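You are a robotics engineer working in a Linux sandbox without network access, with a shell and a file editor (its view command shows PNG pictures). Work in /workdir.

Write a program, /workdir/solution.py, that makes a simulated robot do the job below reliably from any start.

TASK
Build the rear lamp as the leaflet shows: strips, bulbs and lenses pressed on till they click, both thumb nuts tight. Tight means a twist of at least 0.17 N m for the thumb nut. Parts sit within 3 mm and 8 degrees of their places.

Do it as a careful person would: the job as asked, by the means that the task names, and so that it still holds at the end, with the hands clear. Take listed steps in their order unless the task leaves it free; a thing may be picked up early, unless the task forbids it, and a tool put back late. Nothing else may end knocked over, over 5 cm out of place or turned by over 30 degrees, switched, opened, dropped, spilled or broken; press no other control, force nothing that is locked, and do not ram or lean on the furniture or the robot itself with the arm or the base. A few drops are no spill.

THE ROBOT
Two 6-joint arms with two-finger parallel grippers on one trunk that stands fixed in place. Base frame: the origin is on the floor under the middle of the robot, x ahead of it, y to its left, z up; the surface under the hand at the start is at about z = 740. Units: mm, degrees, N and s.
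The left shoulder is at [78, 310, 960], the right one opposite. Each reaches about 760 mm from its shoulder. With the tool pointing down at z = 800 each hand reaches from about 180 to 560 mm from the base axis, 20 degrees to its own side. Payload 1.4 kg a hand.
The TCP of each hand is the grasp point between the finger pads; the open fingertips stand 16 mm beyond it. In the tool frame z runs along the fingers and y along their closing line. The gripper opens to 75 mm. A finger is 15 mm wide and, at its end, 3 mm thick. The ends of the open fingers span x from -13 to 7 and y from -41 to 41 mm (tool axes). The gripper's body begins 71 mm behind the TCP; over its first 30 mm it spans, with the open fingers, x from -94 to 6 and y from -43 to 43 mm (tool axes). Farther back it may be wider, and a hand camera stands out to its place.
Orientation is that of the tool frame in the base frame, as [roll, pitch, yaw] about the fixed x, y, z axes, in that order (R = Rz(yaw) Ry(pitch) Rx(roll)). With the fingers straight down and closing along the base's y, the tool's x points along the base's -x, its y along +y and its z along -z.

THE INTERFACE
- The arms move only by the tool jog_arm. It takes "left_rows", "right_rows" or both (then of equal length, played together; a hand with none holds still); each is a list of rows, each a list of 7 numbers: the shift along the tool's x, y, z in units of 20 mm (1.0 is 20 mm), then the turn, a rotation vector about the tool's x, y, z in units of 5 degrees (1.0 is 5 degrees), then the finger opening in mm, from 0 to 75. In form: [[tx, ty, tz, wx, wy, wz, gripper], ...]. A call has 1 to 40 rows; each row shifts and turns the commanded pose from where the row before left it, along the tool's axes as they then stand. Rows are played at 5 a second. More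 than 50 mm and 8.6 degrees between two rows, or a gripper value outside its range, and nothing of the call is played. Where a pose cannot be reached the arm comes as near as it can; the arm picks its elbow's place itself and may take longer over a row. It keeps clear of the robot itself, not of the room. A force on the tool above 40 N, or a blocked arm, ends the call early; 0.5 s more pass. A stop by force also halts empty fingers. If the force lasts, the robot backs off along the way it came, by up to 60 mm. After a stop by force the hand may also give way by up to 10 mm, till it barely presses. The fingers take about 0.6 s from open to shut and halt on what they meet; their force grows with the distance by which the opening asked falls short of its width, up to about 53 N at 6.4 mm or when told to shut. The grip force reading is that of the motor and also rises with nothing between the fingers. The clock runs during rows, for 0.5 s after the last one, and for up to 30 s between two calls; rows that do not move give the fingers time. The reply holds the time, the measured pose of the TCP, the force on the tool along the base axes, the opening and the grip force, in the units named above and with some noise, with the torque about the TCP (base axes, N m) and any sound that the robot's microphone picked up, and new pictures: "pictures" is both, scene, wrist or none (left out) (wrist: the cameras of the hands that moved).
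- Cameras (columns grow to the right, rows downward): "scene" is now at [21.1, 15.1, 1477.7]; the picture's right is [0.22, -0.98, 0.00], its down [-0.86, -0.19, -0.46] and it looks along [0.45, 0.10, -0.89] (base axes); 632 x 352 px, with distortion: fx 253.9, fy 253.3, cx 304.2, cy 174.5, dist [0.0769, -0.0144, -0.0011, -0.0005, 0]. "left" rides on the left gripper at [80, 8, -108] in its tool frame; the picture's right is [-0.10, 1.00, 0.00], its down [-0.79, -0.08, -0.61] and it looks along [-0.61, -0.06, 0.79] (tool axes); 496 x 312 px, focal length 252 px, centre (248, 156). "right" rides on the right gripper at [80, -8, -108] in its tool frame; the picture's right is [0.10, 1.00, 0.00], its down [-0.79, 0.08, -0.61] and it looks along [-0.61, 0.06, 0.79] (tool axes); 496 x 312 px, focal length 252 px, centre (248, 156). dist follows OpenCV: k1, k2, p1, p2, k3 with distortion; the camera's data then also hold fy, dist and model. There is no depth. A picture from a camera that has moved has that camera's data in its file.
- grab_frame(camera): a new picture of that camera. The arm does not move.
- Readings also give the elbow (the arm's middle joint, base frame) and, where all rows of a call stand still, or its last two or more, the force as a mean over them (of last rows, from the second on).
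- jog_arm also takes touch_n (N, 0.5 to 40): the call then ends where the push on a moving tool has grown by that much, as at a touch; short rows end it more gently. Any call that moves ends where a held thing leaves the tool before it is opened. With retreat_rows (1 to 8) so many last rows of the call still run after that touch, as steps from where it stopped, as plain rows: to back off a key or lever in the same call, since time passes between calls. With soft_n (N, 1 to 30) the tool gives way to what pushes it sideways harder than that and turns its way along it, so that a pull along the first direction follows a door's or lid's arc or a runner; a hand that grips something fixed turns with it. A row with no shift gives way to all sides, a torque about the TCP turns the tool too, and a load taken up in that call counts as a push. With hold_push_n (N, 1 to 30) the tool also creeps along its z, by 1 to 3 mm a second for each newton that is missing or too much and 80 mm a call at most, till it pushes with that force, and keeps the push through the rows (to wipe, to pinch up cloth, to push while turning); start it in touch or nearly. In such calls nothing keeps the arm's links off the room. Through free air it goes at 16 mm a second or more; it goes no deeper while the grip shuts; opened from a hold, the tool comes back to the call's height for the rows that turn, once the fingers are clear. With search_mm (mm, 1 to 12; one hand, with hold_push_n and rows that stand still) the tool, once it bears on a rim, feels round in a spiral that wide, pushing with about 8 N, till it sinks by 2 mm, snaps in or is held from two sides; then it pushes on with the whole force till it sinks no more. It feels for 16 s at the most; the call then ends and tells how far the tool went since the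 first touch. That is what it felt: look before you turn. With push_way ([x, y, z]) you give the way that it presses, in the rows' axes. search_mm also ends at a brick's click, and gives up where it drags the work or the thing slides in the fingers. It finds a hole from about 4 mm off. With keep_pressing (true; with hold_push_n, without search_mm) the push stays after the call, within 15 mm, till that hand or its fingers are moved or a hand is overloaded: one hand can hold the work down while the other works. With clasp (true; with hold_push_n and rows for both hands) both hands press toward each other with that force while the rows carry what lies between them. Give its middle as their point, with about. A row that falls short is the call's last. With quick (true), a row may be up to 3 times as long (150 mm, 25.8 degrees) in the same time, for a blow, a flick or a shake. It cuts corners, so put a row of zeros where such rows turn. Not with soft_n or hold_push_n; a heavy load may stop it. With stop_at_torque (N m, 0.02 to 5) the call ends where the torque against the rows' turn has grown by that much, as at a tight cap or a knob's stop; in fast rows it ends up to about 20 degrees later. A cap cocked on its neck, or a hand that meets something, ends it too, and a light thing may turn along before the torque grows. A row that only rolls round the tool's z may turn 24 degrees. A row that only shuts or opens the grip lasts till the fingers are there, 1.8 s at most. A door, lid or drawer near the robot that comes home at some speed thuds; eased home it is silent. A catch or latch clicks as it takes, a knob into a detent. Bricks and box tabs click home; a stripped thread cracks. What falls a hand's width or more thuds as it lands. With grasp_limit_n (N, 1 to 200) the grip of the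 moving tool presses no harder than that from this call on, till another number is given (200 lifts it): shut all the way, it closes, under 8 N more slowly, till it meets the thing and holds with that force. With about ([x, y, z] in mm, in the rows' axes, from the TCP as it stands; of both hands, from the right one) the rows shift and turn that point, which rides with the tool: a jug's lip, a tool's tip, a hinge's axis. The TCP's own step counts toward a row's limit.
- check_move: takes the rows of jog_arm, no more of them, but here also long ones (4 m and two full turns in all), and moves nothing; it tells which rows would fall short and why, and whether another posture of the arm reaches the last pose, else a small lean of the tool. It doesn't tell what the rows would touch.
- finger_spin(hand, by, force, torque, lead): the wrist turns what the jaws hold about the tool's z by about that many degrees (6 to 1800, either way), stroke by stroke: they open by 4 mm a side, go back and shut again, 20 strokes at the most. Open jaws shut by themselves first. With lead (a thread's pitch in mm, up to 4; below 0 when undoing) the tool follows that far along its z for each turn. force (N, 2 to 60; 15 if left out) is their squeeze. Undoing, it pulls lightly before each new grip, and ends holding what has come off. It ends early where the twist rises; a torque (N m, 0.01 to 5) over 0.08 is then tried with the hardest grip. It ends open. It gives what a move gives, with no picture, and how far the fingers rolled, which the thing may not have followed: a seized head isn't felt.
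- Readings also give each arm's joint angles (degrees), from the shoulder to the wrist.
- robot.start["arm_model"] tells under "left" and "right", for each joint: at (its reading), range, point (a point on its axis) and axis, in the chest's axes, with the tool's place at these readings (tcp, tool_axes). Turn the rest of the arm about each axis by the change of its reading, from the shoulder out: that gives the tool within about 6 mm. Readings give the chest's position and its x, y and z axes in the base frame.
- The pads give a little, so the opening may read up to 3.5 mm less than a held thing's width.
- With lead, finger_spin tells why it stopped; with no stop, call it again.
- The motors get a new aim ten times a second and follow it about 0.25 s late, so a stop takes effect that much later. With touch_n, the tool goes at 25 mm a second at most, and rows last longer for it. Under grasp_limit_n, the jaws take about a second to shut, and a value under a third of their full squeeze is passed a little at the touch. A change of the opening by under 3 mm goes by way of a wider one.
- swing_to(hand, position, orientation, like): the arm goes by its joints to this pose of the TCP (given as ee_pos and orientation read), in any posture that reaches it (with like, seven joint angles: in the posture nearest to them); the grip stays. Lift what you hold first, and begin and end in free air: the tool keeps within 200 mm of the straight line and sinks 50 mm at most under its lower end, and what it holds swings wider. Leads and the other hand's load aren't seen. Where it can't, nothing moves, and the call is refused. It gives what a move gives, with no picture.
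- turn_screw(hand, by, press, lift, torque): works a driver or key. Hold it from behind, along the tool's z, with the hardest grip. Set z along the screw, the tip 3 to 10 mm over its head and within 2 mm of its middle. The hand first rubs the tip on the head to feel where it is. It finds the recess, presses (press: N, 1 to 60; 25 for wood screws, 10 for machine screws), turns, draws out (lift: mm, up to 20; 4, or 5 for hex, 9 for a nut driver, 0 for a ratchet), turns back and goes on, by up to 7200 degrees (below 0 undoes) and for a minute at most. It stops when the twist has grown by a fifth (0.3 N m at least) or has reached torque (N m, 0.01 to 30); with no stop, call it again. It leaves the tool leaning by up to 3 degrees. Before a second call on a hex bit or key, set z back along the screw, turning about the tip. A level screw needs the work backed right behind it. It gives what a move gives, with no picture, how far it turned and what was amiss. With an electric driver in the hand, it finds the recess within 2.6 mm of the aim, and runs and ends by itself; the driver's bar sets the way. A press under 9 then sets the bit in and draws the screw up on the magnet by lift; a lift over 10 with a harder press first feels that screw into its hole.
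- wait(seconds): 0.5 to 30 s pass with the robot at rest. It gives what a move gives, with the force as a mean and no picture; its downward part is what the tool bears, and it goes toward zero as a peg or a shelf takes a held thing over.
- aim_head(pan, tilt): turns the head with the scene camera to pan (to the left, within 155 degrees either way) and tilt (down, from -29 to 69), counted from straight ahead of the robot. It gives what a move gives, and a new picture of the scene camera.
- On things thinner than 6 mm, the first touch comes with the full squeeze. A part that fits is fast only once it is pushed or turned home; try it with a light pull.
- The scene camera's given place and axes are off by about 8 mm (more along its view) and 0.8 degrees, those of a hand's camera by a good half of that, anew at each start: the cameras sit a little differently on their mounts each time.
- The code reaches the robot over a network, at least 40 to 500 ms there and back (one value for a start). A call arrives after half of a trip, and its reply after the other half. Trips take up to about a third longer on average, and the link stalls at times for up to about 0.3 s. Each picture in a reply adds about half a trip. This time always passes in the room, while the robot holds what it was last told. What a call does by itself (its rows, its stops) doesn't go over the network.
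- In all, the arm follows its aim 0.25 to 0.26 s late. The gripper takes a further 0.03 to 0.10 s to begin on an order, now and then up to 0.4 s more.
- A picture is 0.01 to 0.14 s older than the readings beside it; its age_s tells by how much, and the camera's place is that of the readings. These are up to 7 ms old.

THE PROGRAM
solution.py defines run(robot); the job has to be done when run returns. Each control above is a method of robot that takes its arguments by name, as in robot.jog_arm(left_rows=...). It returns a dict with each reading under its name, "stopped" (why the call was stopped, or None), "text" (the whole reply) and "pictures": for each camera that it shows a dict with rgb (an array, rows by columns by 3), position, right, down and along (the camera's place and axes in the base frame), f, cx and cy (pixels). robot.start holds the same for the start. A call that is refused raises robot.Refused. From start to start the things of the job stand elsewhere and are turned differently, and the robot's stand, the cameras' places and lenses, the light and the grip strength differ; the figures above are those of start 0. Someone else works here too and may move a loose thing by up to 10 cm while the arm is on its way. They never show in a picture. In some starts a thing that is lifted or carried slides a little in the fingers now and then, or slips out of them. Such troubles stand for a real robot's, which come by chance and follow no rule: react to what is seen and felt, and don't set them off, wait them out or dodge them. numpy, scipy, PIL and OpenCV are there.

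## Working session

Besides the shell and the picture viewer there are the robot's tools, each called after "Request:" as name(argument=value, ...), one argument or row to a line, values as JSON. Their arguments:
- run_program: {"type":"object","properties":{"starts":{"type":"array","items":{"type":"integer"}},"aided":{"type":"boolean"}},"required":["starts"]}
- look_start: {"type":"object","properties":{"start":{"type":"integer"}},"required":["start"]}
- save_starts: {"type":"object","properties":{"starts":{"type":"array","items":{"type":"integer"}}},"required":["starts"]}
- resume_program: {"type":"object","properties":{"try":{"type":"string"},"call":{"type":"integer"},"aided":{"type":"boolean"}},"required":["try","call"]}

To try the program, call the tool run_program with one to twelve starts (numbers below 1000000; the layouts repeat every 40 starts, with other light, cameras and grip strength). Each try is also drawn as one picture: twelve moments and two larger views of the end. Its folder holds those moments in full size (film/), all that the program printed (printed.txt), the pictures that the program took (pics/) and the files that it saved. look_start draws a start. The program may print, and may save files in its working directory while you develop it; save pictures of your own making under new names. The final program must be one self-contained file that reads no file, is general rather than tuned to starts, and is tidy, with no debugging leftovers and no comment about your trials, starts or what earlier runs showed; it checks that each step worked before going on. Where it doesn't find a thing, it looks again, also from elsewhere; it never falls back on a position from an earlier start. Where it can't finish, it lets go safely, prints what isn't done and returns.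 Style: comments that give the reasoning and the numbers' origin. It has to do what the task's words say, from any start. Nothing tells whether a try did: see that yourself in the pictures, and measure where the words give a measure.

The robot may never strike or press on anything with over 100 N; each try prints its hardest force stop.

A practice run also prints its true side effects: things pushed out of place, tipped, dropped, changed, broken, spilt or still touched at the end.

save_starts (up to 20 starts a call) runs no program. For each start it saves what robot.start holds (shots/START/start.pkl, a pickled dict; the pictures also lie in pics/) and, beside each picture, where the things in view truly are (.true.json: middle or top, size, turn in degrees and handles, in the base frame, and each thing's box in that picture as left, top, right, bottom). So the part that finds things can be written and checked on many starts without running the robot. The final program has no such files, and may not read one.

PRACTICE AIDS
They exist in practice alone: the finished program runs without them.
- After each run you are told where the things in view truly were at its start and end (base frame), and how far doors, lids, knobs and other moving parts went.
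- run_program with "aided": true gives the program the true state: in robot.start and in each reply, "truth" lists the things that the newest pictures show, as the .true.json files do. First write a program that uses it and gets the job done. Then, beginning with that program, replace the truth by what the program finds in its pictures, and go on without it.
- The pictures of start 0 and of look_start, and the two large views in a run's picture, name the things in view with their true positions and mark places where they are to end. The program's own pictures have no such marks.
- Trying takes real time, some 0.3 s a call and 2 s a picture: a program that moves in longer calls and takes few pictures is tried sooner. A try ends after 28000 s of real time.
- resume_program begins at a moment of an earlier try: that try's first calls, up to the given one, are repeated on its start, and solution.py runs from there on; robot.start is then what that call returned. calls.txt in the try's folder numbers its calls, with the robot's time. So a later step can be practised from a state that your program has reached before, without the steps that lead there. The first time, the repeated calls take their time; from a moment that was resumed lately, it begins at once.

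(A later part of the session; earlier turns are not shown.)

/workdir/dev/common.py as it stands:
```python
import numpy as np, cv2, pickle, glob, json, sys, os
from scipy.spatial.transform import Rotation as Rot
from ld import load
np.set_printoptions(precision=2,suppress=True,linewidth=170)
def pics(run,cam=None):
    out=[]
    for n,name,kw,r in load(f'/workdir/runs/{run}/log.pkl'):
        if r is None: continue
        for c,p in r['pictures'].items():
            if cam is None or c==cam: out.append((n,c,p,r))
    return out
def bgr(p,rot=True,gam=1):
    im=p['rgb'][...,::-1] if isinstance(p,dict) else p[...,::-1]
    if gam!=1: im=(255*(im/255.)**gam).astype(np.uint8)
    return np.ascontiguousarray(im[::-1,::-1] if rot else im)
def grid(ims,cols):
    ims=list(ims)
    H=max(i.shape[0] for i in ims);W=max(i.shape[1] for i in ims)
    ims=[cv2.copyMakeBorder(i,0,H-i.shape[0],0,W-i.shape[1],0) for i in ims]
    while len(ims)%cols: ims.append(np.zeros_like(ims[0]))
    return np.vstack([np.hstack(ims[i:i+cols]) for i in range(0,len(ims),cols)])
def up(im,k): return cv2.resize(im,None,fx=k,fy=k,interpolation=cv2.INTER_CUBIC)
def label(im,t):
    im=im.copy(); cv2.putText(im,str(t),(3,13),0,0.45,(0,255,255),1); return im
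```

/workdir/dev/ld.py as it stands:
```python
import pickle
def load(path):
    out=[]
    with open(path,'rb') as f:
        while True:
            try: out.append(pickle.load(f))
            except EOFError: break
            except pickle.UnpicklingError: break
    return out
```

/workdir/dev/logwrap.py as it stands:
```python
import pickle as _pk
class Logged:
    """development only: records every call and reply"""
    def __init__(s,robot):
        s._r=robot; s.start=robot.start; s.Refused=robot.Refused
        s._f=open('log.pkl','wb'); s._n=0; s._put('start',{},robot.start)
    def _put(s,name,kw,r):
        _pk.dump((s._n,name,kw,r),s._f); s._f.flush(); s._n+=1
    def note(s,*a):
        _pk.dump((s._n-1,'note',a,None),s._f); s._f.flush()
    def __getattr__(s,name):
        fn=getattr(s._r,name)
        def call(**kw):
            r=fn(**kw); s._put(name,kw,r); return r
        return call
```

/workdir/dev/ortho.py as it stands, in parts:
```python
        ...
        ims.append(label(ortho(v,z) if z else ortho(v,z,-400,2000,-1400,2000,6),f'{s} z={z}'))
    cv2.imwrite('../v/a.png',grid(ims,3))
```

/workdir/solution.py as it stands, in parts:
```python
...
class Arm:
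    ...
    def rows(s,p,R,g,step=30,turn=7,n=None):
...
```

View /workdir/v/a.png

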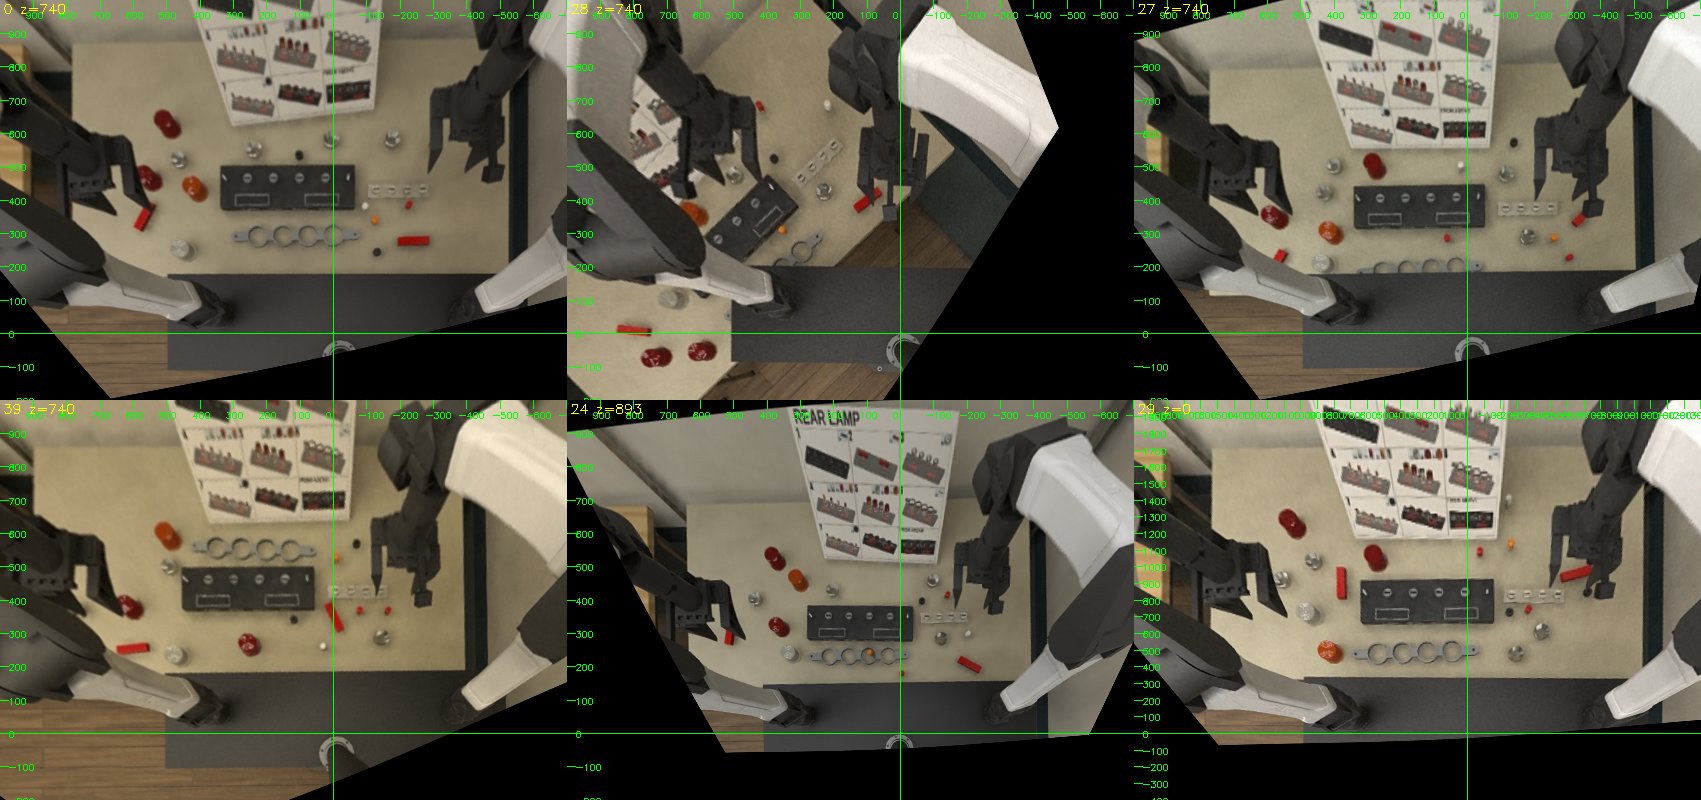

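```bash
cd /workdir
mkdir -p src; cat > dev/arm0.py <<'E'
import numpy as np, cv2
from scipy.spatial.transform import Rotation as Rot
np.set_printoptions(precision=2,suppress=True,linewidth=160)
DOWN=np.diag([-1.,1,-1])
def rot(v): return Rot.from_rotvec(np.radians(np.asarray(v,float))).as_matrix()
def pose(p=(0,0,0),R=np.eye(3)):
    T=np.eye(4);T[:3,:3]=R;T[:3,3]=p;return T
def inv(T): return pose(-T[:3,:3].T@T[:3,3],T[:3,:3].T)
def put(T,P): return np.asarray(P,float)@T[:3,:3].T+T[:3,3]
def step(x): return pose(x[:3],rot(x[3:6]))
def gap(A,B):
    D=inv(A)@B; return np.r_[D[:3,3],Rot.from_matrix(D[:3,:3]).as_rotvec(degrees=True)]
def tool(p,yaw=0,tilt=0): return pose(p,rot((0,0,yaw))@rot((0,-tilt,0))@DOWN)
LO=np.array([-148,-88,15,-88,2,-118.]);HI=np.array([173,118,175,88,178,118.])
def fk(s,q):
    T=pose((60,300*s,960),rot((0,0,-s*q[0])))@pose((20,0,0),rot((0,q[1],0)))@pose((0,0,264),rot((0,q[2]-90,0)))@pose((245,0,60),rot((0,q[3]-90,0)))@pose((0,0,-74),rot((s*(q[4]-90),0,0))@rot((0,0,s*q[5])))
    return T@pose((-44,0,-166.3),DOWN)
def ik(s,T):
    W=put(T,(-44,0,-166.3))-(60,300*s,960); az=np.degrees(np.arctan2(W[1],W[0]))
    Q=rot((0,0,-az))@T[:3,:3]@DOWN
    a=-np.arcsin(np.clip(Q[1,2],-1,1)); ph=np.arctan2(Q[0,2],Q[2,2]); b=np.arctan2(Q[1,0],Q[1,1])
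    r=np.hypot(W[0],W[1])+74*np.sin(ph)-20; z=W[2]+74*np.cos(ph); d=np.hypot(r,z); l1,l2=264,np.hypot(245,60)
    if d>l1+l2-1: return None
    q2=90-np.degrees(np.arctan2(z,r)+np.arccos(np.clip((l1*l1+d*d-l2*l2)/(2*l1*d),-1,1)))
    q3=193.76-np.degrees(np.arccos(np.clip((l1*l1+l2*l2-d*d)/(2*l1*l2),-1,1)))
    q=np.array([-s*az,q2,q3,np.degrees(ph)-q2-q3+180,90+s*np.degrees(a),s*np.degrees(b)])
    return q if ((q>LO+2)&(q<HI-2)).all() else None
class Arm:
    def __init__(s,robot,side):
        s.r=robot;s.side=side;s.s=1 if side=='left' else -1;s.last=robot.start
        s.cmd=s.read(); s.g=75.; s.base=np.array([60,300.*s.s])
    def read(s): return pose(s.last[s.side+'_ee_pos'],Rot.from_euler('xyz',s.last[s.side+'_orientation'],degrees=True).as_matrix())
    def q(s): return np.delete(np.array(s.last[s.side+'_joint angles']),2)
    def play(s,path,g=None,still=0,**kw):
        s.g=s.g if g is None else g; path=list(path)+[path[-1] if len(path) else s.cmd]*still
        while path:
            part,path=path[:40],path[40:]; rows=[]
            for T in part:
                d=gap(s.cmd,T); rows.append([*map(float,d[:3]/20),*map(float,d[3:]/5),float(s.g)]); s.cmd=T
            k=dict(kw)
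            if path: k.pop('pictures',None)
            s.last=s.r.jog_arm(**{s.side+'_rows':rows},**k)
            odd=[l for l in s.last['text'].split('\n') if not l.startswith(('left_','right_','chest','head','t:')) and 'allow' not in l]
            if odd: print(s.side,s.last['t'],odd)
            if s.last['stopped'] or any('out of reach' in l for l in odd):
                s.cmd=s.read(); break
        return s.last
    def line(s,T,mm=30,deg=7,**kw):
        d=gap(s.cmd,T); n=int(max(1,np.ceil(np.linalg.norm(d[:3])/mm),np.ceil(np.linalg.norm(d[3:])/deg)))
        return s.play([s.cmd@step(d*(i+1)/n) for i in range(n)],**kw)
    def jpath(s,q0,q1):
        for n in range(1,200):
            P=[fk(s.s,q0+(q1-q0)*i/n) for i in range(n+1)]
            D=np.array([gap(a,b) for a,b in zip(P,P[1:])])
            if np.linalg.norm(D[:,:3],axis=1).max()<45 and np.linalg.norm(D[:,3:],axis=1).max()<8: return P[1:]
    def go(s,T,**kw):
        q1=ik(s.s,T); q0=ik(s.s,s.cmd)
        if q0 is None: q0=s.q()
        if q1 is None: return None
        return s.play(s.jpath(q0,q1),**kw)
    def polar(s,az,r,z,turn=0,tilt=0):
        return tool([*(s.base+r*np.array([np.cos(np.radians(az)),np.sin(np.radians(az))])),z],az+turn,tilt)
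E
cat dev/arm0.py dev/logwrap.py - > solution.py <<'E'
def run(robot):
    robot=Logged(robot); rng=np.random.default_rng(int(robot.start['left_ee_pos'][0]*10))
    L=Arm(robot,'left');R=Arm(robot,'right')
    seen={}
    def note(r):
        for t in r.get('truth') or []: seen[(t['name'],round(t['centre'][0]/8),round(t['centre'][1]/8))]=t
    note(robot.start)
    for A in (L,R): A.go(A.polar(85*A.s,220,980))
    note(robot.aim_head(pan=18,tilt=62))
    H=[t for t in seen.values() if t['name']=='lamp housing'][0]; hc=np.array(H['centre'][:2])
    for A in (L,R):
        for g in (75,45,15): A.go(A.polar(35*A.s,330,1150,0,55),g=g,still=3,pictures='wrist')
        for az in ((75,35,-5,-45) if A.s>0 else (-10,30,60)):
            note(A.go(A.polar(az,260,950,0,0),g=0.5,still=1,pictures='wrist'))
        d=hc-A.base; az=np.degrees(np.arctan2(d[1],d[0])); r=np.hypot(*d)
        for da,dr,z,turn,tilt in ((0,-50,900,0,0),(0,-20,850,50,10),(0,-20,850,-50,10),(10,-90,860,0,25),(-10,-30,860,0,-8)):
            for k in range(30):
                T=A.polar(az+da,r+dr-10*k,z,turn,tilt)
                if ik(A.s,T) is not None and r+dr-10*k<470: break
            note(A.go(T,g=75,still=1,pictures='wrist'))
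        things=[t for t in seen.values() if t['name'] not in('lamp housing',)]
        n=0
        for t in sorted(things,key=lambda t:np.arctan2(t['centre'][1]-A.base[1],t['centre'][0]-60)*A.s):
            c=np.array(t['centre'][:2]); d=c-A.base
            if np.hypot(*d)>np.hypot(*(c-(R if A is L else L).base)) or np.hypot(*d)<210: continue
            az=np.degrees(np.arctan2(d[1],d[0])); r=np.hypot(*d)
            views=[(-15,835,rng.uniform(-20,20),10)]
            if 'bulb' in t['name']: views+=[(-10,820,25,28),(-10,820,-25,28)]
            for dr,z,turn,tilt in views:
                T=A.polar(az,min(r+dr,480),z,turn,tilt)
                if ik(A.s,T) is None: continue
                P=A.cmd.copy(); P[2,3]=max(P[2,3],860)
                if np.linalg.norm(T[:2,3]-P[:2,3])>60 and ik(A.s,P) is not None: A.line(P)
                robot.note('closeup',t)
                note(A.go(T,g=75,still=1,pictures='wrist'))
        P=A.cmd.copy(); P[2,3]=870; A.go(P)
        A.go(A.polar(85*A.s,220,980))
    robot.note('things',list(seen.values()))
    print(len(seen))
E
```

```text
(no output)
```

Request:
run_program(
  starts=[41,43,44,47,55,64],
  aided=true,
)

```text
start 41: the program ran to its end; ended at 137 s after 67 calls; force stops 1, the hardest at 53 N; side effects: none; picture: runs/006_start41/film.png
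truly, at the start (base frame, mm): lamp housing middle [365.0, 285.0, 764.0], turned -89.0 degrees; reflector cup middle [500.0, 524.0, 747.0], turned -40.0 degrees; reflector cup middle [522.0, 66.0, 747.0], turned -146.0 degrees; reflector cup middle [250.0, -109.0, 747.0], turned 108.0 degrees; bezel middle [223.0, 289.0, 744.0], turned -92.0 degrees; orange bulb middle [459.0, -112.0, 757.0], turned 8.0 degrees; orange lens middle [373.0, 563.0, 760.0], turned -136.0 degrees; red bulb middle [310.0, -73.0, 757.0], turned 99.0 degrees; red lens middle [265.0, 661.0, 760.0], turned -95.0 degrees; white bulb middle [192.0, 41.0, 757.0], turned 129.0 degrees; clear lens middle [232.0, 539.0, 760.0], turned -5.0 degrees; red bulb middle [445.0, -26.0, 757.0], turned -126.0 degrees; red lens middle [497.0, 717.0, 760.0], turned 168.0 degrees; thumb nut middle [536.0, -3.0, 747.0], turned 102.0 degrees; reflex strip middle [356.0, 744.0, 747.0], turned 145.0 degrees; thumb nut middle [503.0, 280.0, 747.0], turned 76.0 degrees
truly, at the end (base frame, mm): lamp housing middle [365.0, 285.0, 764.0], turned -89.0 degrees; reflector cup middle [165.0, 721.0, 747.0], turned -148.0 degrees; reflector cup middle [500.0, 524.0, 747.0], turned -40.0 degrees; reflector cup middle [522.0, 66.0, 747.0], turned -146.0 degrees; reflector cup middle [250.0, -109.0, 747.0], turned 108.0 degrees; bezel middle [223.0, 289.0, 744.0], turned -92.0 degrees; orange bulb middle [459.0, -112.0, 757.0], turned 8.0 degrees; orange lens middle [373.0, 563.0, 760.0], turned -136.0 degrees; red bulb middle [310.0, -73.0, 757.0], turned 99.0 degrees; red lens middle [265.0, 661.0, 760.0], turned -95.0 degrees; white bulb middle [192.0, 41.0, 757.0], turned 129.0 degrees; clear lens middle [232.0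, 539.0, 760.0], turned -5.0 degrees; red bulb middle [445.0, -26.0, 757.0], turned -126.0 degrees; red lens middle [497.0, 717.0, 760.0], turned 168.0 degrees; thumb nut middle [536.0, -3.0, 747.0], turned 102.0 degrees; reflex strip middle [356.0, 744.0, 747.0], turned 145.0 degrees
 right forearm leant on something, up to 20 N', 'hardest press of base, trunk or arm so far: 43 N', 'stops so far: 4', 'stopped in row 3 (right hand): the arm was blocked; the commanded pose is now the measured one']
right 85.3 ['hardest press of base, trunk or arm so far: 43 N', 'stops so far: 4']
right 87.7 ['hardest press of base, trunk or arm so far: 43 N', 'stops so far: 4']
right 89.8 ['hardest press of base, trunk or arm so far: 43 N', 'stops so far: 4']
right 92.2 ['hardest press of base, trunk or arm so far: 43 N', 'stops so far: 4']
right 94.8 ['hardest press of base, trunk or arm so far: 43 N', 'stops so far: 4']
right 98.7 ['hardest press of base, trunk or arm so far: 43 N', 'stops so far: 4']
right 101.5 ['hardest press of base, trunk or arm so far: 43 N', 'stops so far: 4']
right 103.8 ['hardest press of base, trunk or arm so far: 43 N', 'stops so far: 4']
right 105.0 ['hardest press of base, trunk or arm so far: 43 N', 'stops so far: 4']
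right 107.2 ['hardest press of base, trunk or arm so far: 43 N', 'stops so far: 4']
right 108.5 ['hardest press of base, trunk or arm so far: 43 N', 'stops so far: 4']
right 109.9 ['hardest press of base, trunk or arm so far: 43 N', 'stops so far: 4']
right 111.8 ['hardest press of base, trunk or arm so far: 43 N', 'stops so far: 4']
right 114.4 ['hardest press of base, trunk or arm so far: 43 N', 'stops so far: 4']
right 115.8 ['hardest press of base, trunk or arm so far: 43 N', 'stops so far: 4']
right 117.8 ['hardest press of base, trunk or arm so far: 43 N', 'stops so far: 4']
right 120.2 ['hardest press of base, trunk or arm so far: 43 N', 'stops so far: 4']
right 122.9 ['hardest press of base, trunk or arm so far: 43 N', 'stops so far: 4']
right 125.3 ['hardest press of base, trunk or arm so far: 43 N', 'stops so far: 4']
right 126.6 ['hardest press of base, trunk or arm so far: 43 N', 'stops so far: 4']
right 128.0 ['hardest press of base, trunk or arm so far: 43 N', 'stops so far: 4']
right 130.1 ['hardest press of base, trunk or arm so far: 43 N', 'stops so far: 4']
right 132.7 ['hardest press of base, trunk or arm so far: 43 N', 'stops so far: 4']
right 134.1 ['hardest press of base, trunk or arm so far: 43 N', 'stops so far: 4']
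right 137.0 ['hardest press of base, trunk or arm so far: 43 N', 'stops so far: 5, the hardest at 53 N', 'stopped in row 10 (right hand): the force on the tool passed its limit at 53 N (the readings are from after the stop); the commanded pose is now the measured one']
17

start 43: the program ran to its end; ended at 119 s after 66 calls; force stops 0; side effects: none; picture: runs/006_start43/film.png
truly, at the start (base frame, mm): lamp housing middle [529.0, 199.0, 764.0], turned 91.0 degrees; reflector cup middle [521.0, 516.0, 747.0], turned -104.0 degrees; reflector cup middle [613.0, 483.0, 747.0], turned -121.0 degrees; reflector cup middle [418.0, -96.0, 747.0], turned -7.0 degrees; reflector cup middle [359.0, -317.0, 747.0], turned 109.0 degrees; bezel middle [315.0, 179.0, 744.0], turned -86.0 degrees; orange bulb middle [627.0, -239.0, 757.0], turned -173.0 degrees; orange lens middle [399.0, 468.0, 760.0], turned 59.0 degrees; red bulb middle [460.0, -30.0, 757.0], turned -178.0 degrees; red lens middle [401.0, 634.0, 760.0], turned 93.0 degrees; white bulb middle [397.0, 97.0, 757.0], turned 38.0 degrees; clear lens middle [412.0, 313.0, 760.0], turned 82.0 degrees; red bulb middle [417.0, 23.0, 757.0], turned 177.0 degrees; red lens middle [609.0, 598.0, 760.0], turned 48.0 degrees; thumb nut middle [517.0, -54.0, 747.0], turned 107.0 degrees; reflex strip middle [300.0, 455.0, 747.0], turned -108.0 degrees
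truly, at the end (base frame, mm): lamp housing middle [529.0, 199.0, 764.0], turned 91.0 degrees; reflector cup middle [521.0, 516.0, 747.0], turned -104.0 degrees; reflector cup middle [613.0, 483.0, 747.0], turned -121.0 degrees; reflector cup middle [418.0, -96.0, 747.0], turned -7.0 degrees; reflector cup middle [359.0, -317.0, 747.0], turned 109.0 degrees; bezel middle [315.0, 179.0, 744.0], turned -86.0 degrees; orange bulb middle [627.0, -239.0, 757.0], turned -173.0 degrees; orange lens middle [399.0, 468.0, 760.0], turned 59.0 degrees; red bulb middle [460.0, -30.0, 757.0], turned -178.0 degrees; red lens middle [401.0, 634.0, 760.0], turned 93.0 degrees; white bulb middle [397.0, 97.0, 757.0], turned 38.0 degrees; clear lens middle [412.0, 313.0, 760.0], turned 82.0 degrees; red bulb middle [417.0, 23.0, 757.0], turned 177.0 degrees; red lens middle [609.0, 598.0, 760.0], turned 48.0 degrees; thumb nut middle [517.0, -54.0, 747.0], turned 107.0 degrees; reflex strip middle [300.0, 455.0, 747.0], turned -108.0 degrees
right 6.0 ['the right forearm leant on something, up to 45 N', 'stops so far: 1', 'stopped in row 13 (right hand): the arm was blocked; the commanded pose is now the measured one']
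left 10.4 ['stops so far: 1']
left 12.0 ['stops so far: 1']
left 13.6 ['stops so far: 1']
left 16.2 ['stops so far: 1']
left 18.3 ['stops so far: 1']
left 20.3 ['stops so far: 1']
left 22.3 ['stops so far: 1']
left 24.6 ['stops so far: 1']
left 26.8 ['stops so far: 1']
left 30.2 ['stops so far: 1']
left 32.6 ['stops so far: 1']
left 34.5 ['stops so far: 1']
left 35.3 ['stops so far: 1']
left 37.1 ['stops so far: 1']
left 39.1 ['stops so far: 1']
left 41.4 ['stops so far: 1']
left 42.4 ['stops so far: 1']
left 44.4 ['stops so far: 1']
left 46.0 ['stops so far: 1']
left 48.2 ['stops so far: 1']
left 49.2 ['stops so far: 1']
left 51.0 ['stops so far: 1']
left 51.9 ['stops so far: 1']
left 53.5 ['stops so far: 1']
left 54.3 ['stops so far: 1']
left 56.1 ['stops so far: 1']
left 58.1 ['stops so far: 1']
left 58.9 ['stops so far: 1']
left 60.5 ['stops so far: 1']
left 61.3 ['stops so far: 1']
left 62.7 ['stops so far: 1']
left 63.5 ['stops so far: 1']
left 65.7 ['stops so far: 1']
left 66.5 ['stops so far: 1']
left 68.5 ['stops so far: 1']
left 69.4 ['stops so far: 1']
left 72.0 ['stops so far: 1']
right 75.0 ['stops so far: 1']
right 76.6 ['stops so far: 1']
right 78.2 ['stops so far: 1']
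right 80.6 ['stops so far: 1']
right 82.7 ['stops so far: 1']
right 84.3 ['stops so far: 1']
right 86.3 ['stops so far: 1']
right 88.5 ['stops so far: 1']
right 92.0 ['stops so far: 1']
right 94.4 ['stops so far: 1']
right 96.2 ['stops so far: 1']
right 97.6 ['stops so far: 1']
right 99.3 ['stops so far: 1']
right 101.5 ['stops so far: 1']
right 102.5 ['stops so far: 1']
right 103.9 ['stops so far: 1']
right 104.7 ['stops so far: 1']
right 106.1 ['stops so far: 1']
right 106.9 ['stops so far: 1']
right 108.7 ['stops so far: 1']
right 110.7 ['stops so far: 1']
right 113.0 ['stops so far: 1']
right 114.0 ['stops so far: 1']
right 115.8 ['stops so far: 1']
right 116.6 ['stops so far: 1']
right 119.3 ['the right forearm leant on something, up to 20 N', 'stops so far: 2', 'stopped in row 11 (right hand): the arm was blocked; the commanded pose is now the measured one']
16

start 44: the program ran to its end; ended at 110 s after 64 calls; force stops 0; side effects: none; picture: runs/006_start44/film.png
truly, at the start (base frame, mm): lamp housing middle [385.0, 250.0, 764.0], turned -90.0 degrees; reflector cup middle [363.0, 533.0, 747.0], turned -33.0 degrees; reflector cup middle [437.0, 618.0, 747.0], turned -112.0 degrees; reflector cup middle [549.0, -207.0, 747.0], turned -105.0 degrees; reflector cup middle [455.0, -269.0, 747.0], turned -40.0 degrees; bezel middle [230.0, 224.0, 744.0], turned -87.0 degrees; orange bulb middle [533.0, -106.0, 757.0], turned 20.0 degrees; orange lens middle [506.0, 344.0, 760.0], turned -111.0 degrees; red bulb middle [510.0, 218.0, 757.0], turned -79.0 degrees; red lens middle [185.0, 590.0, 760.0], turned 75.0 degrees; white bulb middle [294.0, 220.0, 757.0], turned -14.0 degrees; clear lens middle [532.0, 664.0, 760.0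], turned -73.0 degrees; red bulb middle [508.0, 167.0, 757.0], turned 91.0 degrees; red lens middle [234.0, 480.0, 760.0], turned 66.0 degrees; thumb nut middle [535.0, -15.0, 747.0], turned -112.0 degrees; reflex strip middle [455.0, 519.0, 747.0], turned -127.0 degrees
truly, at the end (base frame, mm): lamp housing middle [385.0, 250.0, 764.0], turned -90.0 degrees; reflector cup middle [363.0, 533.0, 747.0], turned -33.0 degrees; reflector cup middle [437.0, 618.0, 747.0], turned -112.0 degrees; reflector cup middle [549.0, -207.0, 747.0], turned -105.0 degrees; reflector cup middle [455.0, -269.0, 747.0], turned -40.0 degrees; bezel middle [230.0, 224.0, 744.0], turned -87.0 degrees; orange bulb middle [533.0, -106.0, 757.0], turned 20.0 degrees; orange lens middle [506.0, 344.0, 760.0], turned -111.0 degrees; red bulb middle [510.0, 218.0, 757.0], turned -79.0 degrees; red lens middle [185.0, 590.0, 760.0], turned 75.0 degrees; white bulb middle [294.0, 220.0, 757.0], turned -14.0 degrees; clear lens middle [532.0, 664.0, 760.0], turned -73.0 degrees; red bulb middle [508.0, 167.0, 757.0], turned 91.0 degrees; red lens middle [234.0, 480.0, 760.0], turned 66.0 degrees; thumb nut middle [535.0, -15.0, 747.0], turned -112.0 degrees; reflex strip middle [455.0, 519.0, 747.0], turned -127.0 degrees
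ght forearm leant on something, up to 8 N', 'stops so far: 1']
left 46.6 ['the right forearm leant on something, up to 8 N', 'stops so far: 1']
left 48.8 ['the right forearm leant on something, up to 9 N', 'stops so far: 1']
left 51.0 ['the right forearm leant on something, up to 9 N', 'stops so far: 1']
left 52.0 ['the right forearm leant on something, up to 9 N', 'stops so far: 1']
left 54.1 ['the right forearm leant on something, up to 9 N', 'stops so far: 1']
left 54.9 ['the right forearm leant on something, up to 9 N', 'stops so far: 1']
left 56.6 ['the right forearm leant on something, up to 10 N', 'stops so far: 1']
left 57.5 ['the right forearm leant on something, up to 9 N', 'stops so far: 1']
left 58.8 ['the right forearm leant on something, up to 9 N', 'stops so far: 1']
left 59.6 ['the right forearm leant on something, up to 9 N', 'stops so far: 1']
left 61.0 ['the right forearm leant on something, up to 9 N', 'stops so far: 1']
left 62.2 ['the right forearm leant on something, up to 9 N', 'stops so far: 1']
left 62.9 ['the right forearm leant on something, up to 9 N', 'stops so far: 1']
left 65.1 ['the right forearm leant on something, up to 9 N', 'stops so far: 1']
left 65.9 ['the right forearm leant on something, up to 9 N', 'stops so far: 1']
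left 67.6 ['the right forearm leant on something, up to 10 N', 'stops so far: 1']
left 68.4 ['the right forearm leant on something, up to 9 N', 'stops so far: 1']
left 69.8 ['the right forearm leant on something, up to 9 N', 'stops so far: 1']
right 72.5 ['the right forearm leant on something, up to 17 N', 'stops so far: 1']
right 74.1 ['stops so far: 1']
right 75.7 ['stops so far: 1']
right 78.1 ['stops so far: 1']
right 80.1 ['stops so far: 1']
right 81.7 ['stops so far: 1']
right 83.7 ['stops so far: 1']
right 85.8 ['stops so far: 1']
right 89.2 ['stops so far: 1']
right 91.6 ['stops so far: 1']
right 93.4 ['stops so far: 1']
right 94.2 ['stops so far: 1']
right 95.8 ['stops so far: 1']
right 96.5 ['stops so far: 1']
right 97.7 ['stops so far: 1']
right 99.1 ['stops so far: 1']
right 101.3 ['stops so far: 1']
right 102.3 ['stops so far: 1']
right 104.0 ['stops so far: 1']
right 104.8 ['stops so far: 1']
right 106.6 ['stops so far: 1']
right 107.3 ['stops so far: 1']
right 109.5 ['the right forearm leant on something, up to 40 N', 'hardest press of base, trunk or arm so far: 36 N', 'stops so far: 2', 'stopped in row 8 (right hand): the arm was blocked; the commanded pose is now the measured one']
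16

start 47: the program ran to its end; ended at 116 s after 64 calls; force stops 0; side effects: none; picture: runs/006_start47/film.png
truly, at the start (base frame, mm): lamp housing middle [480.0, 225.0, 764.0], turned -95.0 degrees; reflector cup middle [463.0, 492.0, 747.0], turned -97.0 degrees; reflector cup middle [610.0, 338.0, 747.0], turned 97.0 degrees; reflector cup middle [579.0, -159.0, 747.0], turned 62.0 degrees; reflector cup middle [340.0, -237.0, 747.0], turned 7.0 degrees; bezel middle [297.0, 245.0, 744.0], turned -87.0 degrees; orange bulb middle [584.0, 170.0, 757.0], turned -2.0 degrees; orange lens middle [597.0, 646.0, 760.0], turned 102.0 degrees; red bulb middle [640.0, 109.0, 757.0], turned -109.0 degrees; red lens middle [592.0, 516.0, 760.0], turned 24.0 degrees; white bulb middle [636.0, -42.0, 757.0], turned 87.0 degrees; clear lens middle [364.0, 522.0, 760.0], turned -153.0 degrees; red bulb middle [497.0, -63.0, 763.0], turned -124.0 degrees; red lens middle [445.0, 622.0, 760.0], turned -121.0 degrees; thumb nut middle [570.0, -89.0, 747.0], turned 96.0 degrees; reflex strip middle [273.0, 515.0, 747.0], turned -90.0 degrees
truly, at the end (base frame, mm): lamp housing middle [480.0, 225.0, 764.0], turned -95.0 degrees; reflector cup middle [463.0, 492.0, 747.0], turned -97.0 degrees; reflector cup middle [610.0, 338.0, 747.0], turned 97.0 degrees; reflector cup middle [579.0, -159.0, 747.0], turned 62.0 degrees; reflector cup middle [340.0, -237.0, 747.0], turned 7.0 degrees; bezel middle [297.0, 245.0, 744.0], turned -87.0 degrees; orange bulb middle [584.0, 170.0, 757.0], turned -2.0 degrees; orange lens middle [597.0, 646.0, 760.0], turned 102.0 degrees; red bulb middle [640.0, 109.0, 757.0], turned -109.0 degrees; red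 lens middle [592.0, 516.0, 760.0], turned 24.0 degrees; white bulb middle [636.0, -42.0, 757.0], turned 87.0 degrees; clear lens middle [351.0, 593.0, 760.0], turned -155.0 degrees; red bulb middle [497.0, -63.0, 763.0], turned -124.0 degrees; red lens middle [445.0, 622.0, 760.0], turned -121.0 degrees; thumb nut middle [570.0, -89.0, 747.0], turned 96.0 degrees; reflex strip middle [273.0, 515.0, 747.0], turned -90.0 degrees
leant on something, up to 9 N', 'stops so far: 1']
left 46.3 ['the right forearm leant on something, up to 8 N', 'stops so far: 1']
left 47.3 ['the right forearm leant on something, up to 8 N', 'stops so far: 1']
left 49.5 ['the right forearm leant on something, up to 9 N', 'stops so far: 1']
left 50.4 ['the right forearm leant on something, up to 8 N', 'stops so far: 1']
left 52.8 ['the right forearm leant on something, up to 8 N', 'stops so far: 1']
left 53.6 ['the right forearm leant on something, up to 8 N', 'stops so far: 1']
left 55.2 ['the right forearm leant on something, up to 9 N', 'stops so far: 1']
left 56.4 ['the right forearm leant on something, up to 8 N', 'stops so far: 1']
left 57.2 ['the right forearm leant on something, up to 8 N', 'stops so far: 1']
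left 58.4 ['the right forearm leant on something, up to 9 N', 'stops so far: 1']
left 59.2 ['the right forearm leant on something, up to 8 N', 'stops so far: 1']
left 61.0 ['the right forearm leant on something, up to 8 N', 'stops so far: 1']
left 61.8 ['the right forearm leant on something, up to 8 N', 'stops so far: 1']
left 63.4 ['the right forearm leant on something, up to 8 N', 'stops so far: 1']
left 64.3 ['the right forearm leant on something, up to 8 N', 'stops so far: 1']
left 66.2 ['the right forearm leant on something, up to 8 N', 'stops so far: 1']
left 67.1 ['the right forearm leant on something, up to 8 N', 'stops so far: 1']
left 69.3 ['the right forearm leant on something, up to 9 N', 'stops so far: 1']
right 72.1 ['the right forearm leant on something, up to 10 N', 'stops so far: 1']
right 73.7 ['stops so far: 1']
right 75.3 ['stops so far: 1']
right 77.8 ['stops so far: 1']
right 79.8 ['stops so far: 1']
right 81.5 ['stops so far: 1']
right 83.3 ['stops so far: 1']
right 85.5 ['stops so far: 1']
right 89.0 ['stops so far: 1']
right 91.4 ['stops so far: 1']
right 93.2 ['stops so far: 1']
right 94.1 ['stops so far: 1']
right 95.7 ['stops so far: 1']
right 97.6 ['stops so far: 1']
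right 99.8 ['stops so far: 1']
right 101.2 ['stops so far: 1']
right 103.4 ['stops so far: 1']
right 105.6 ['stops so far: 1']
right 107.2 ['stops so far: 1']
right 108.1 ['stops so far: 1']
right 109.3 ['stops so far: 1']
right 110.1 ['stops so far: 1']
right 112.3 ['stops so far: 1']
right 113.1 ['stops so far: 1']
right 116.0 ['the right forearm leant on something, up to 19 N', 'stops so far: 2', 'stopped in row 12 (right hand): the arm was blocked; the commanded pose is now the measured one']
18

start 55: the program ran to its end; ended at 127 s after 65 calls; force stops 0; side effects: none; picture: runs/006_start55/film.png
truly, at the start (base frame, mm): lamp housing middle [501.0, 94.0, 764.0], turned -84.0 degrees; reflector cup middle [547.0, 354.0, 747.0], turned -102.0 degrees; reflector cup middle [610.0, 516.0, 747.0], turned -14.0 degrees; reflector cup middle [631.0, -178.0, 747.0], turned 17.0 degrees; reflector cup middle [557.0, -182.0, 747.0], turned 133.0 degrees; bezel middle [326.0, 87.0, 744.0], turned -97.0 degrees; orange bulb middle [392.0, -210.0, 757.0], turned 48.0 degrees; orange lens middle [466.0, 380.0, 760.0], turned 66.0 degrees; red bulb middle [355.0, -242.0, 757.0], turned 0.0 degrees; red lens middle [647.0, 325.0, 760.0], turned -82.0 degrees; white bulb middle [437.0, -197.0, 757.0], turned -147.0 degrees; clear lens middle [394.0, 493.0, 760.0], turned -140.0 degrees; red bulb middle [413.0, -272.0, 757.0], turned -111.0 degrees; red lens middle [323.0, 369.0, 760.0], turned -89.0 degrees; thumb nut middle [323.0, -179.0, 747.0], turned 48.0 degrees; reflex strip middle [300.0, 504.0, 747.0], turned 123.0 degrees
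truly, at the end (base frame, mm): lamp housing middle [501.0, 94.0, 764.0], turned -84.0 degrees; reflector cup middle [547.0, 354.0, 747.0], turned -102.0 degrees; reflector cup middle [610.0, 516.0, 747.0], turned -14.0 degrees; reflector cup middle [631.0, -178.0, 747.0], turned 17.0 degrees; reflector cup middle [557.0, -182.0, 747.0], turned 133.0 degrees; bezel middle [326.0, 87.0, 744.0], turned -97.0 degrees; orange bulb middle [392.0, -210.0, 757.0], turned 48.0 degrees; orange lens middle [466.0, 380.0, 760.0], turned 66.0 degrees; red bulb middle [355.0, -242.0, 757.0], turned 0.0 degrees; red lens middle [647.0, 325.0, 760.0], turned -82.0 degrees; white bulb middle [437.0, -197.0, 757.0], turned -147.0 degrees; clear lens middle [394.0, 493.0, 760.0], turned -140.0 degrees; red bulb middle [413.0, -272.0, 757.0], turned -111.0 degrees; red lens middle [323.0, 369.0, 760.0], turned -89.0 degrees; thumb nut middle [323.0, -179.0, 747.0], turned 48.0 degrees; reflex strip middle [300.0, 504.0, 747.0], turned 123.0 degrees
16

start 64: the program ran to its end; ended at 113 s after 65 calls; force stops 0; side effects: none; picture: runs/006_start64/film.png
truly, at the start (base frame, mm): lamp housing middle [407.0, 140.0, 764.0], turned -92.0 degrees; reflector cup middle [536.0, 244.0, 747.0], turned 174.0 degrees; reflector cup middle [508.0, 534.0, 747.0], turned -104.0 degrees; reflector cup middle [348.0, -160.0, 747.0], turned 120.0 degrees; reflector cup middle [565.0, -131.0, 747.0], turned 85.0 degrees; bezel middle [290.0, 150.0, 744.0], turned -90.0 degrees; orange bulb middle [295.0, 104.0, 757.0], turned -157.0 degrees; orange lens middle [568.0, 367.0, 760.0], turned 82.0 degrees; red bulb middle [501.0, -182.0, 757.0], turned -142.0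 degrees; red lens middle [398.0, 440.0, 760.0], turned -128.0 degrees; white bulb middle [358.0, -254.0, 757.0], turned -55.0 degrees; clear lens middle [297.0, 399.0, 760.0], turned -76.0 degrees; red bulb middle [217.0, -12.0, 757.0], turned 131.0 degrees; red lens middle [650.0, 452.0, 760.0], turned 98.0 degrees; thumb nut middle [603.0, -224.0, 747.0], turned 74.0 degrees; reflex strip middle [384.0, 631.0, 747.0], turned -9.0 degrees
truly, at the end (base frame, mm): lamp housing middle [407.0, 140.0, 764.0], turned -92.0 degrees; reflector cup middle [536.0, 244.0, 747.0], turned 174.0 degrees; reflector cup middle [508.0, 534.0, 747.0], turned -104.0 degrees; reflector cup middle [348.0, -160.0, 747.0], turned 120.0 degrees; reflector cup middle [565.0, -131.0, 747.0], turned 85.0 degrees; bezel middle [290.0, 150.0, 744.0], turned -90.0 degrees; orange bulb middle [295.0, 104.0, 757.0], turned -157.0 degrees; orange lens middle [568.0, 367.0, 760.0], turned 82.0 degrees; red bulb middle [501.0, -182.0, 757.0], turned -142.0 degrees; red lens middle [398.0, 440.0, 760.0], turned -128.0 degrees; white bulb middle [358.0, -254.0, 757.0], turned -55.0 degrees; clear lens middle [297.0, 399.0, 760.0], turned -76.0 degrees; red bulb middle [217.0, -12.0, 757.0], turned 131.0 degrees; red lens middle [650.0, 452.0, 760.0], turned 98.0 degrees; thumb nut middle [603.0, -224.0, 747.0], turned 74.0 degrees; reflex strip middle [384.0, 631.0, 747.0], turned -9.0 degrees
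43 N', 'stops so far: 1', 'stopped in row 13 (right hand): the arm was blocked; the commanded pose is now the measured one']
left 10.2 ['stops so far: 1']
left 11.8 ['stops so far: 1']
left 13.4 ['stops so far: 1']
left 16.1 ['stops so far: 1']
left 18.0 ['stops so far: 1']
left 20.0 ['stops so far: 1']
left 22.0 ['stops so far: 1']
left 23.6 ['stops so far: 1']
left 25.8 ['stops so far: 1']
left 29.2 ['stops so far: 1']
left 31.6 ['stops so far: 1']
left 33.4 ['stops so far: 1']
left 34.2 ['stops so far: 1']
left 35.5 ['stops so far: 1']
left 37.0 ['stops so far: 1']
left 39.1 ['stops so far: 1']
left 41.3 ['stops so far: 1']
left 42.1 ['stops so far: 1']
left 44.3 ['stops so far: 1']
left 45.1 ['stops so far: 1']
left 46.4 ['stops so far: 1']
left 47.6 ['stops so far: 1']
left 48.5 ['stops so far: 1']
left 50.1 ['stops so far: 1']
left 50.9 ['stops so far: 1']
left 52.2 ['stops so far: 1']
left 53.0 ['stops so far: 1']
left 55.2 ['stops so far: 1']
left 56.0 ['stops so far: 1']
left 57.5 ['stops so far: 1']
left 58.3 ['stops so far: 1']
left 60.7 ['stops so far: 1']
right 63.7 ['stops so far: 1']
right 65.2 ['stops so far: 1']
right 66.8 ['stops so far: 1']
right 69.2 ['stops so far: 1']
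right 71.2 ['stops so far: 1']
right 72.8 ['stops so far: 1']
right 74.6 ['stops so far: 1']
right 76.8 ['stops so far: 1']
right 80.2 ['stops so far: 1']
right 82.6 ['stops so far: 1']
right 84.4 ['stops so far: 1']
right 85.2 ['stops so far: 1']
right 86.9 ['stops so far: 1']
right 87.7 ["right hand out of reach, approached as far as the arm can: row 1 (row 1: the arm would meet the robot's body; short by 4.0 mm and 4.0 degrees)", 'stops so far: 1']
right 88.5 ["right hand out of reach, approached as far as the arm can: row 1 (row 1: the arm would meet the robot's body; short by 4.0 mm and 7.0 degrees)", 'stops so far: 1']
right 89.3 ['stops so far: 1']
right 91.3 ['stops so far: 1']
right 92.1 ['stops so far: 1']
right 93.8 ['stops so far: 1']
right 95.2 ['stops so far: 1']
right 96.8 ['stops so far: 1']
right 99.0 ['stops so far: 1']
right 100.0 ['stops so far: 1']
right 101.6 ['stops so far: 1']
right 103.6 ['stops so far: 1']
right 105.8 ['stops so far: 1']
right 106.8 ['stops so far: 1']
right 108.7 ['stops so far: 1']
right 109.5 ['stops so far: 1']
right 112.8 ['the right forearm leant on something, up to 18 N', 'stops so far: 2', 'stopped in row 14 (right hand): the arm was blocked (forearm on something outside); the commanded pose is now the measured one']
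16
```

```bash
cd /workdir/dev; python3 - <<'E'
from common import *
from arm0 import *
ims=[]
for s in (41,43,44,47,55,64):
    L=load(f'../runs/006_start{s}/log.pkl')
    H=[t for t in L[0][3]['truth'] if t['name']=='lamp housing'][0]
    for n,name,kw,r in L:
        if r and r['stopped']:
            q=np.delete(r['right_joint angles'],2); T=fk(-1,q); J4=put(T,(-44,0,-240.3))
            print(s,H['centre'],n,q,'tcp',T[:3,3],'J4',J4,r['stopped'])
    ims.append(label(bgr([r for n,name,kw,r in L if name=='aim_head'][0]['pictures']['scene'],False),s))
cv2.imwrite('../v/a.png',grid(ims[:4],2))
E
```

```text
41 [365.0, 285.0, 764.0] 2 [-26.9   6.1  97.8  74.4  80.6  16.1] tcp [ 314.1  -384.96  984.67] J4 [ 322.36 -446.65 1220.9 ] stopped in row 13 (right hand): the arm was blocked (forearm on something outside); the commanded pose is now the measured one
41 [365.0, 285.0, 764.0] 40 [-26.6   4.8  97.9  74.8  80.5  15.5] tcp [ 311.95 -382.5   990.04] J4 [ 317.71 -442.71 1226.73] stopped in row 2 (right hand): the arm was blocked; the commanded pose is now the measured one
41 [365.0, 285.0, 764.0] 41 [-26.8   3.8  97.9  74.4  81.2  14.7] tcp [ 311.38 -386.12  993.51] J4 [ 313.42 -440.69 1231.62] stopped in row 2 (right hand): the arm was blocked; the commanded pose is now the measured one
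41 [365.0, 285.0, 764.0] 42 [-27.5   1.   97.7  72.7  82.6  13.2] tcp [ 313.13 -396.39 1004.86] J4 [ 300.38 -435.88 1245.6 ] stopped in row 3 (right hand): the arm was blocked; the commanded pose is now the measured one
41 [365.0, 285.0, 764.0] 67 [-22.8   9.1 106.6  48.4  81.    5.1] tcp [ 377.17 -400.91  927.94] J4 [ 340.17 -430.33 1167.62] stopped in row 10 (right hand): the force on the tool passed its limit at 53 N (the readings are from after the stop); the commanded pose is now the measured one
43 [529.0, 199.0, 764.0] 2 [-62.6   1.1 101.1  78.5  90.4   5.7] tcp [ 168.92 -503.16  991.05] J4 [ 188.03 -545.88 1230.82] stopped in row 13 (right hand): the arm was blocked; the commanded pose is now the measured one
43 [529.0, 199.0, 764.0] 66 [-64.3   0.3 110.1  68.1  90.2  -1.3] tcp [ 160.16 -511.76  953.47] J4 [ 178.16 -544.92 1194.83] stopped in row 11 (right hand): the arm was blocked; the commanded pose is now the measured one
44 [385.0, 250.0, 764.0] 2 [-36.2   3.3 104.   73.8  89.3 -16.6] tcp [ 247.59 -450.36  968.4 ] J4 [ 291.03 -470.21 1207.99] stopped in row 5 (right hand): the arm was blocked (forearm on something outside); the commanded pose is now the measured one
44 [385.0, 250.0, 764.0] 64 [-31.7  14.  100.3  60.9  80.    3.4] tcp [ 338.53 -435.06  929.86] J4 [ 335.67 -485.36 1168.9 ] stopped in row 8 (right hand): the arm was blocked; the commanded pose is now the measured one
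47 [480.0, 225.0, 764.0] 2 [-46.7   4.1  98.7  79.   90.6  10.1] tcp [ 229.1  -470.74  988.66] J4 [ 260.19 -511.31 1227.55] stopped in row 13 (right hand): the arm was blocked; the commanded pose is now the measured one
47 [480.0, 225.0, 764.0] 64 [-48.9   1.  112.4  64.   89.3  -6. ] tcp [ 216.15 -482.9   939.64] J4 [ 238.97 -506.53 1181.72] stopped in row 12 (right hand): the arm was blocked; the commanded pose is now the measured one
64 [407.0, 140.0, 764.0] 2 [-65.8   1.7 102.9  75.8  90.2   3.3] tcp [ 157.88 -513.04  980.19] J4 [ 175.03 -555.33 1220.19] stopped in row 13 (right hand): the arm was blocked; the commanded pose is now the measured one
64 [407.0, 140.0, 764.0] 65 [-47.8  18.5  87.   72.5  89.2  -5.7] tcp [ 273.79 -538.82  960.98] J4 [ 298.29 -564.34 1202.69] stopped in row 14 (right hand): the arm was blocked (forearm on something outside); the commanded pose is now the measured one
```

View /workdir/v/a.png

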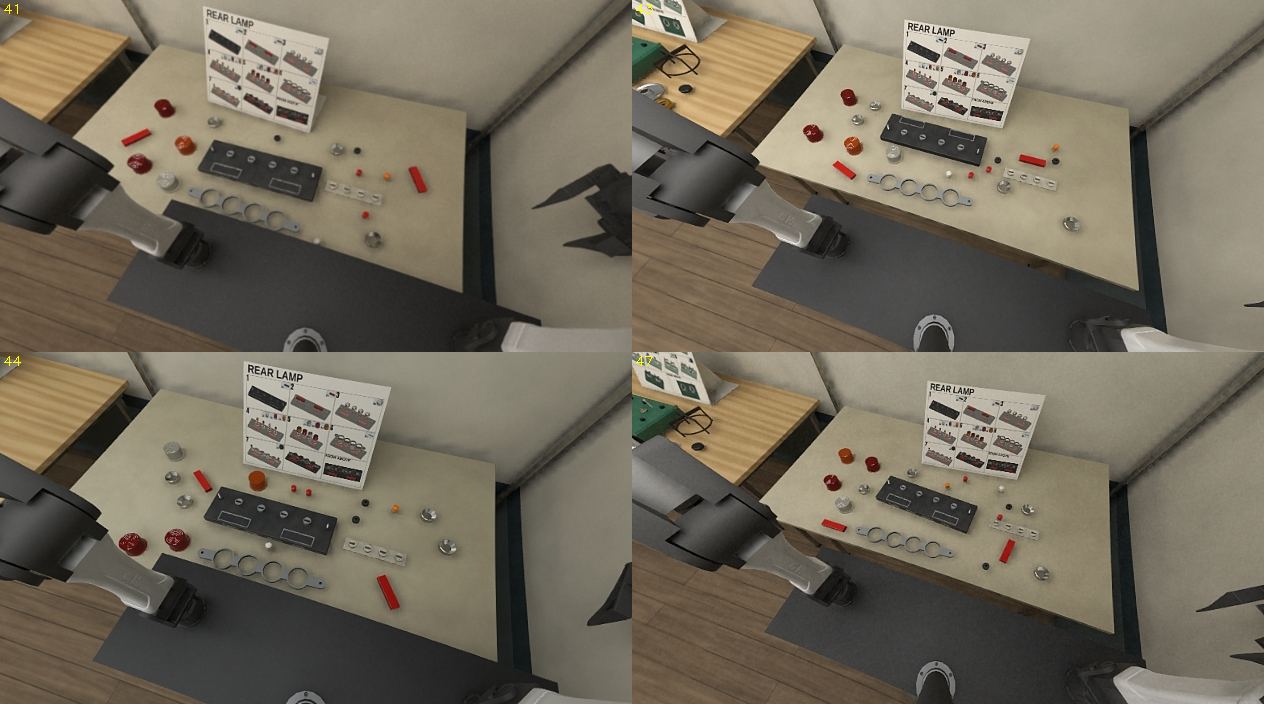

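```bash
cd /workdir/dev
python3 - <<'E'
from common import *
P=pics('006_start55','left'); Q=pics('006_start55','right')
ims=[]
for p in (P[1],Q[1]):
    im=up(bgr(p[2],False,0.6)[100:312],3)
    for x in range(0,496,20): cv2.line(im,(x*3,0),(x*3,6),(0,0,255)); cv2.putText(im,str(x),(x*3-10,18),0,.35,(0,0,255))
    for y in range(100,312,20): cv2.line(im,(0,(y-100)*3),(6,(y-100)*3),(0,0,255)); cv2.putText(im,str(y),(8,(y-100)*3+4),0,.35,(0,0,255))
    ims.append(im)
cv2.imwrite('../v/a.png',grid(ims,1))
E
```

```text
(no output)
```

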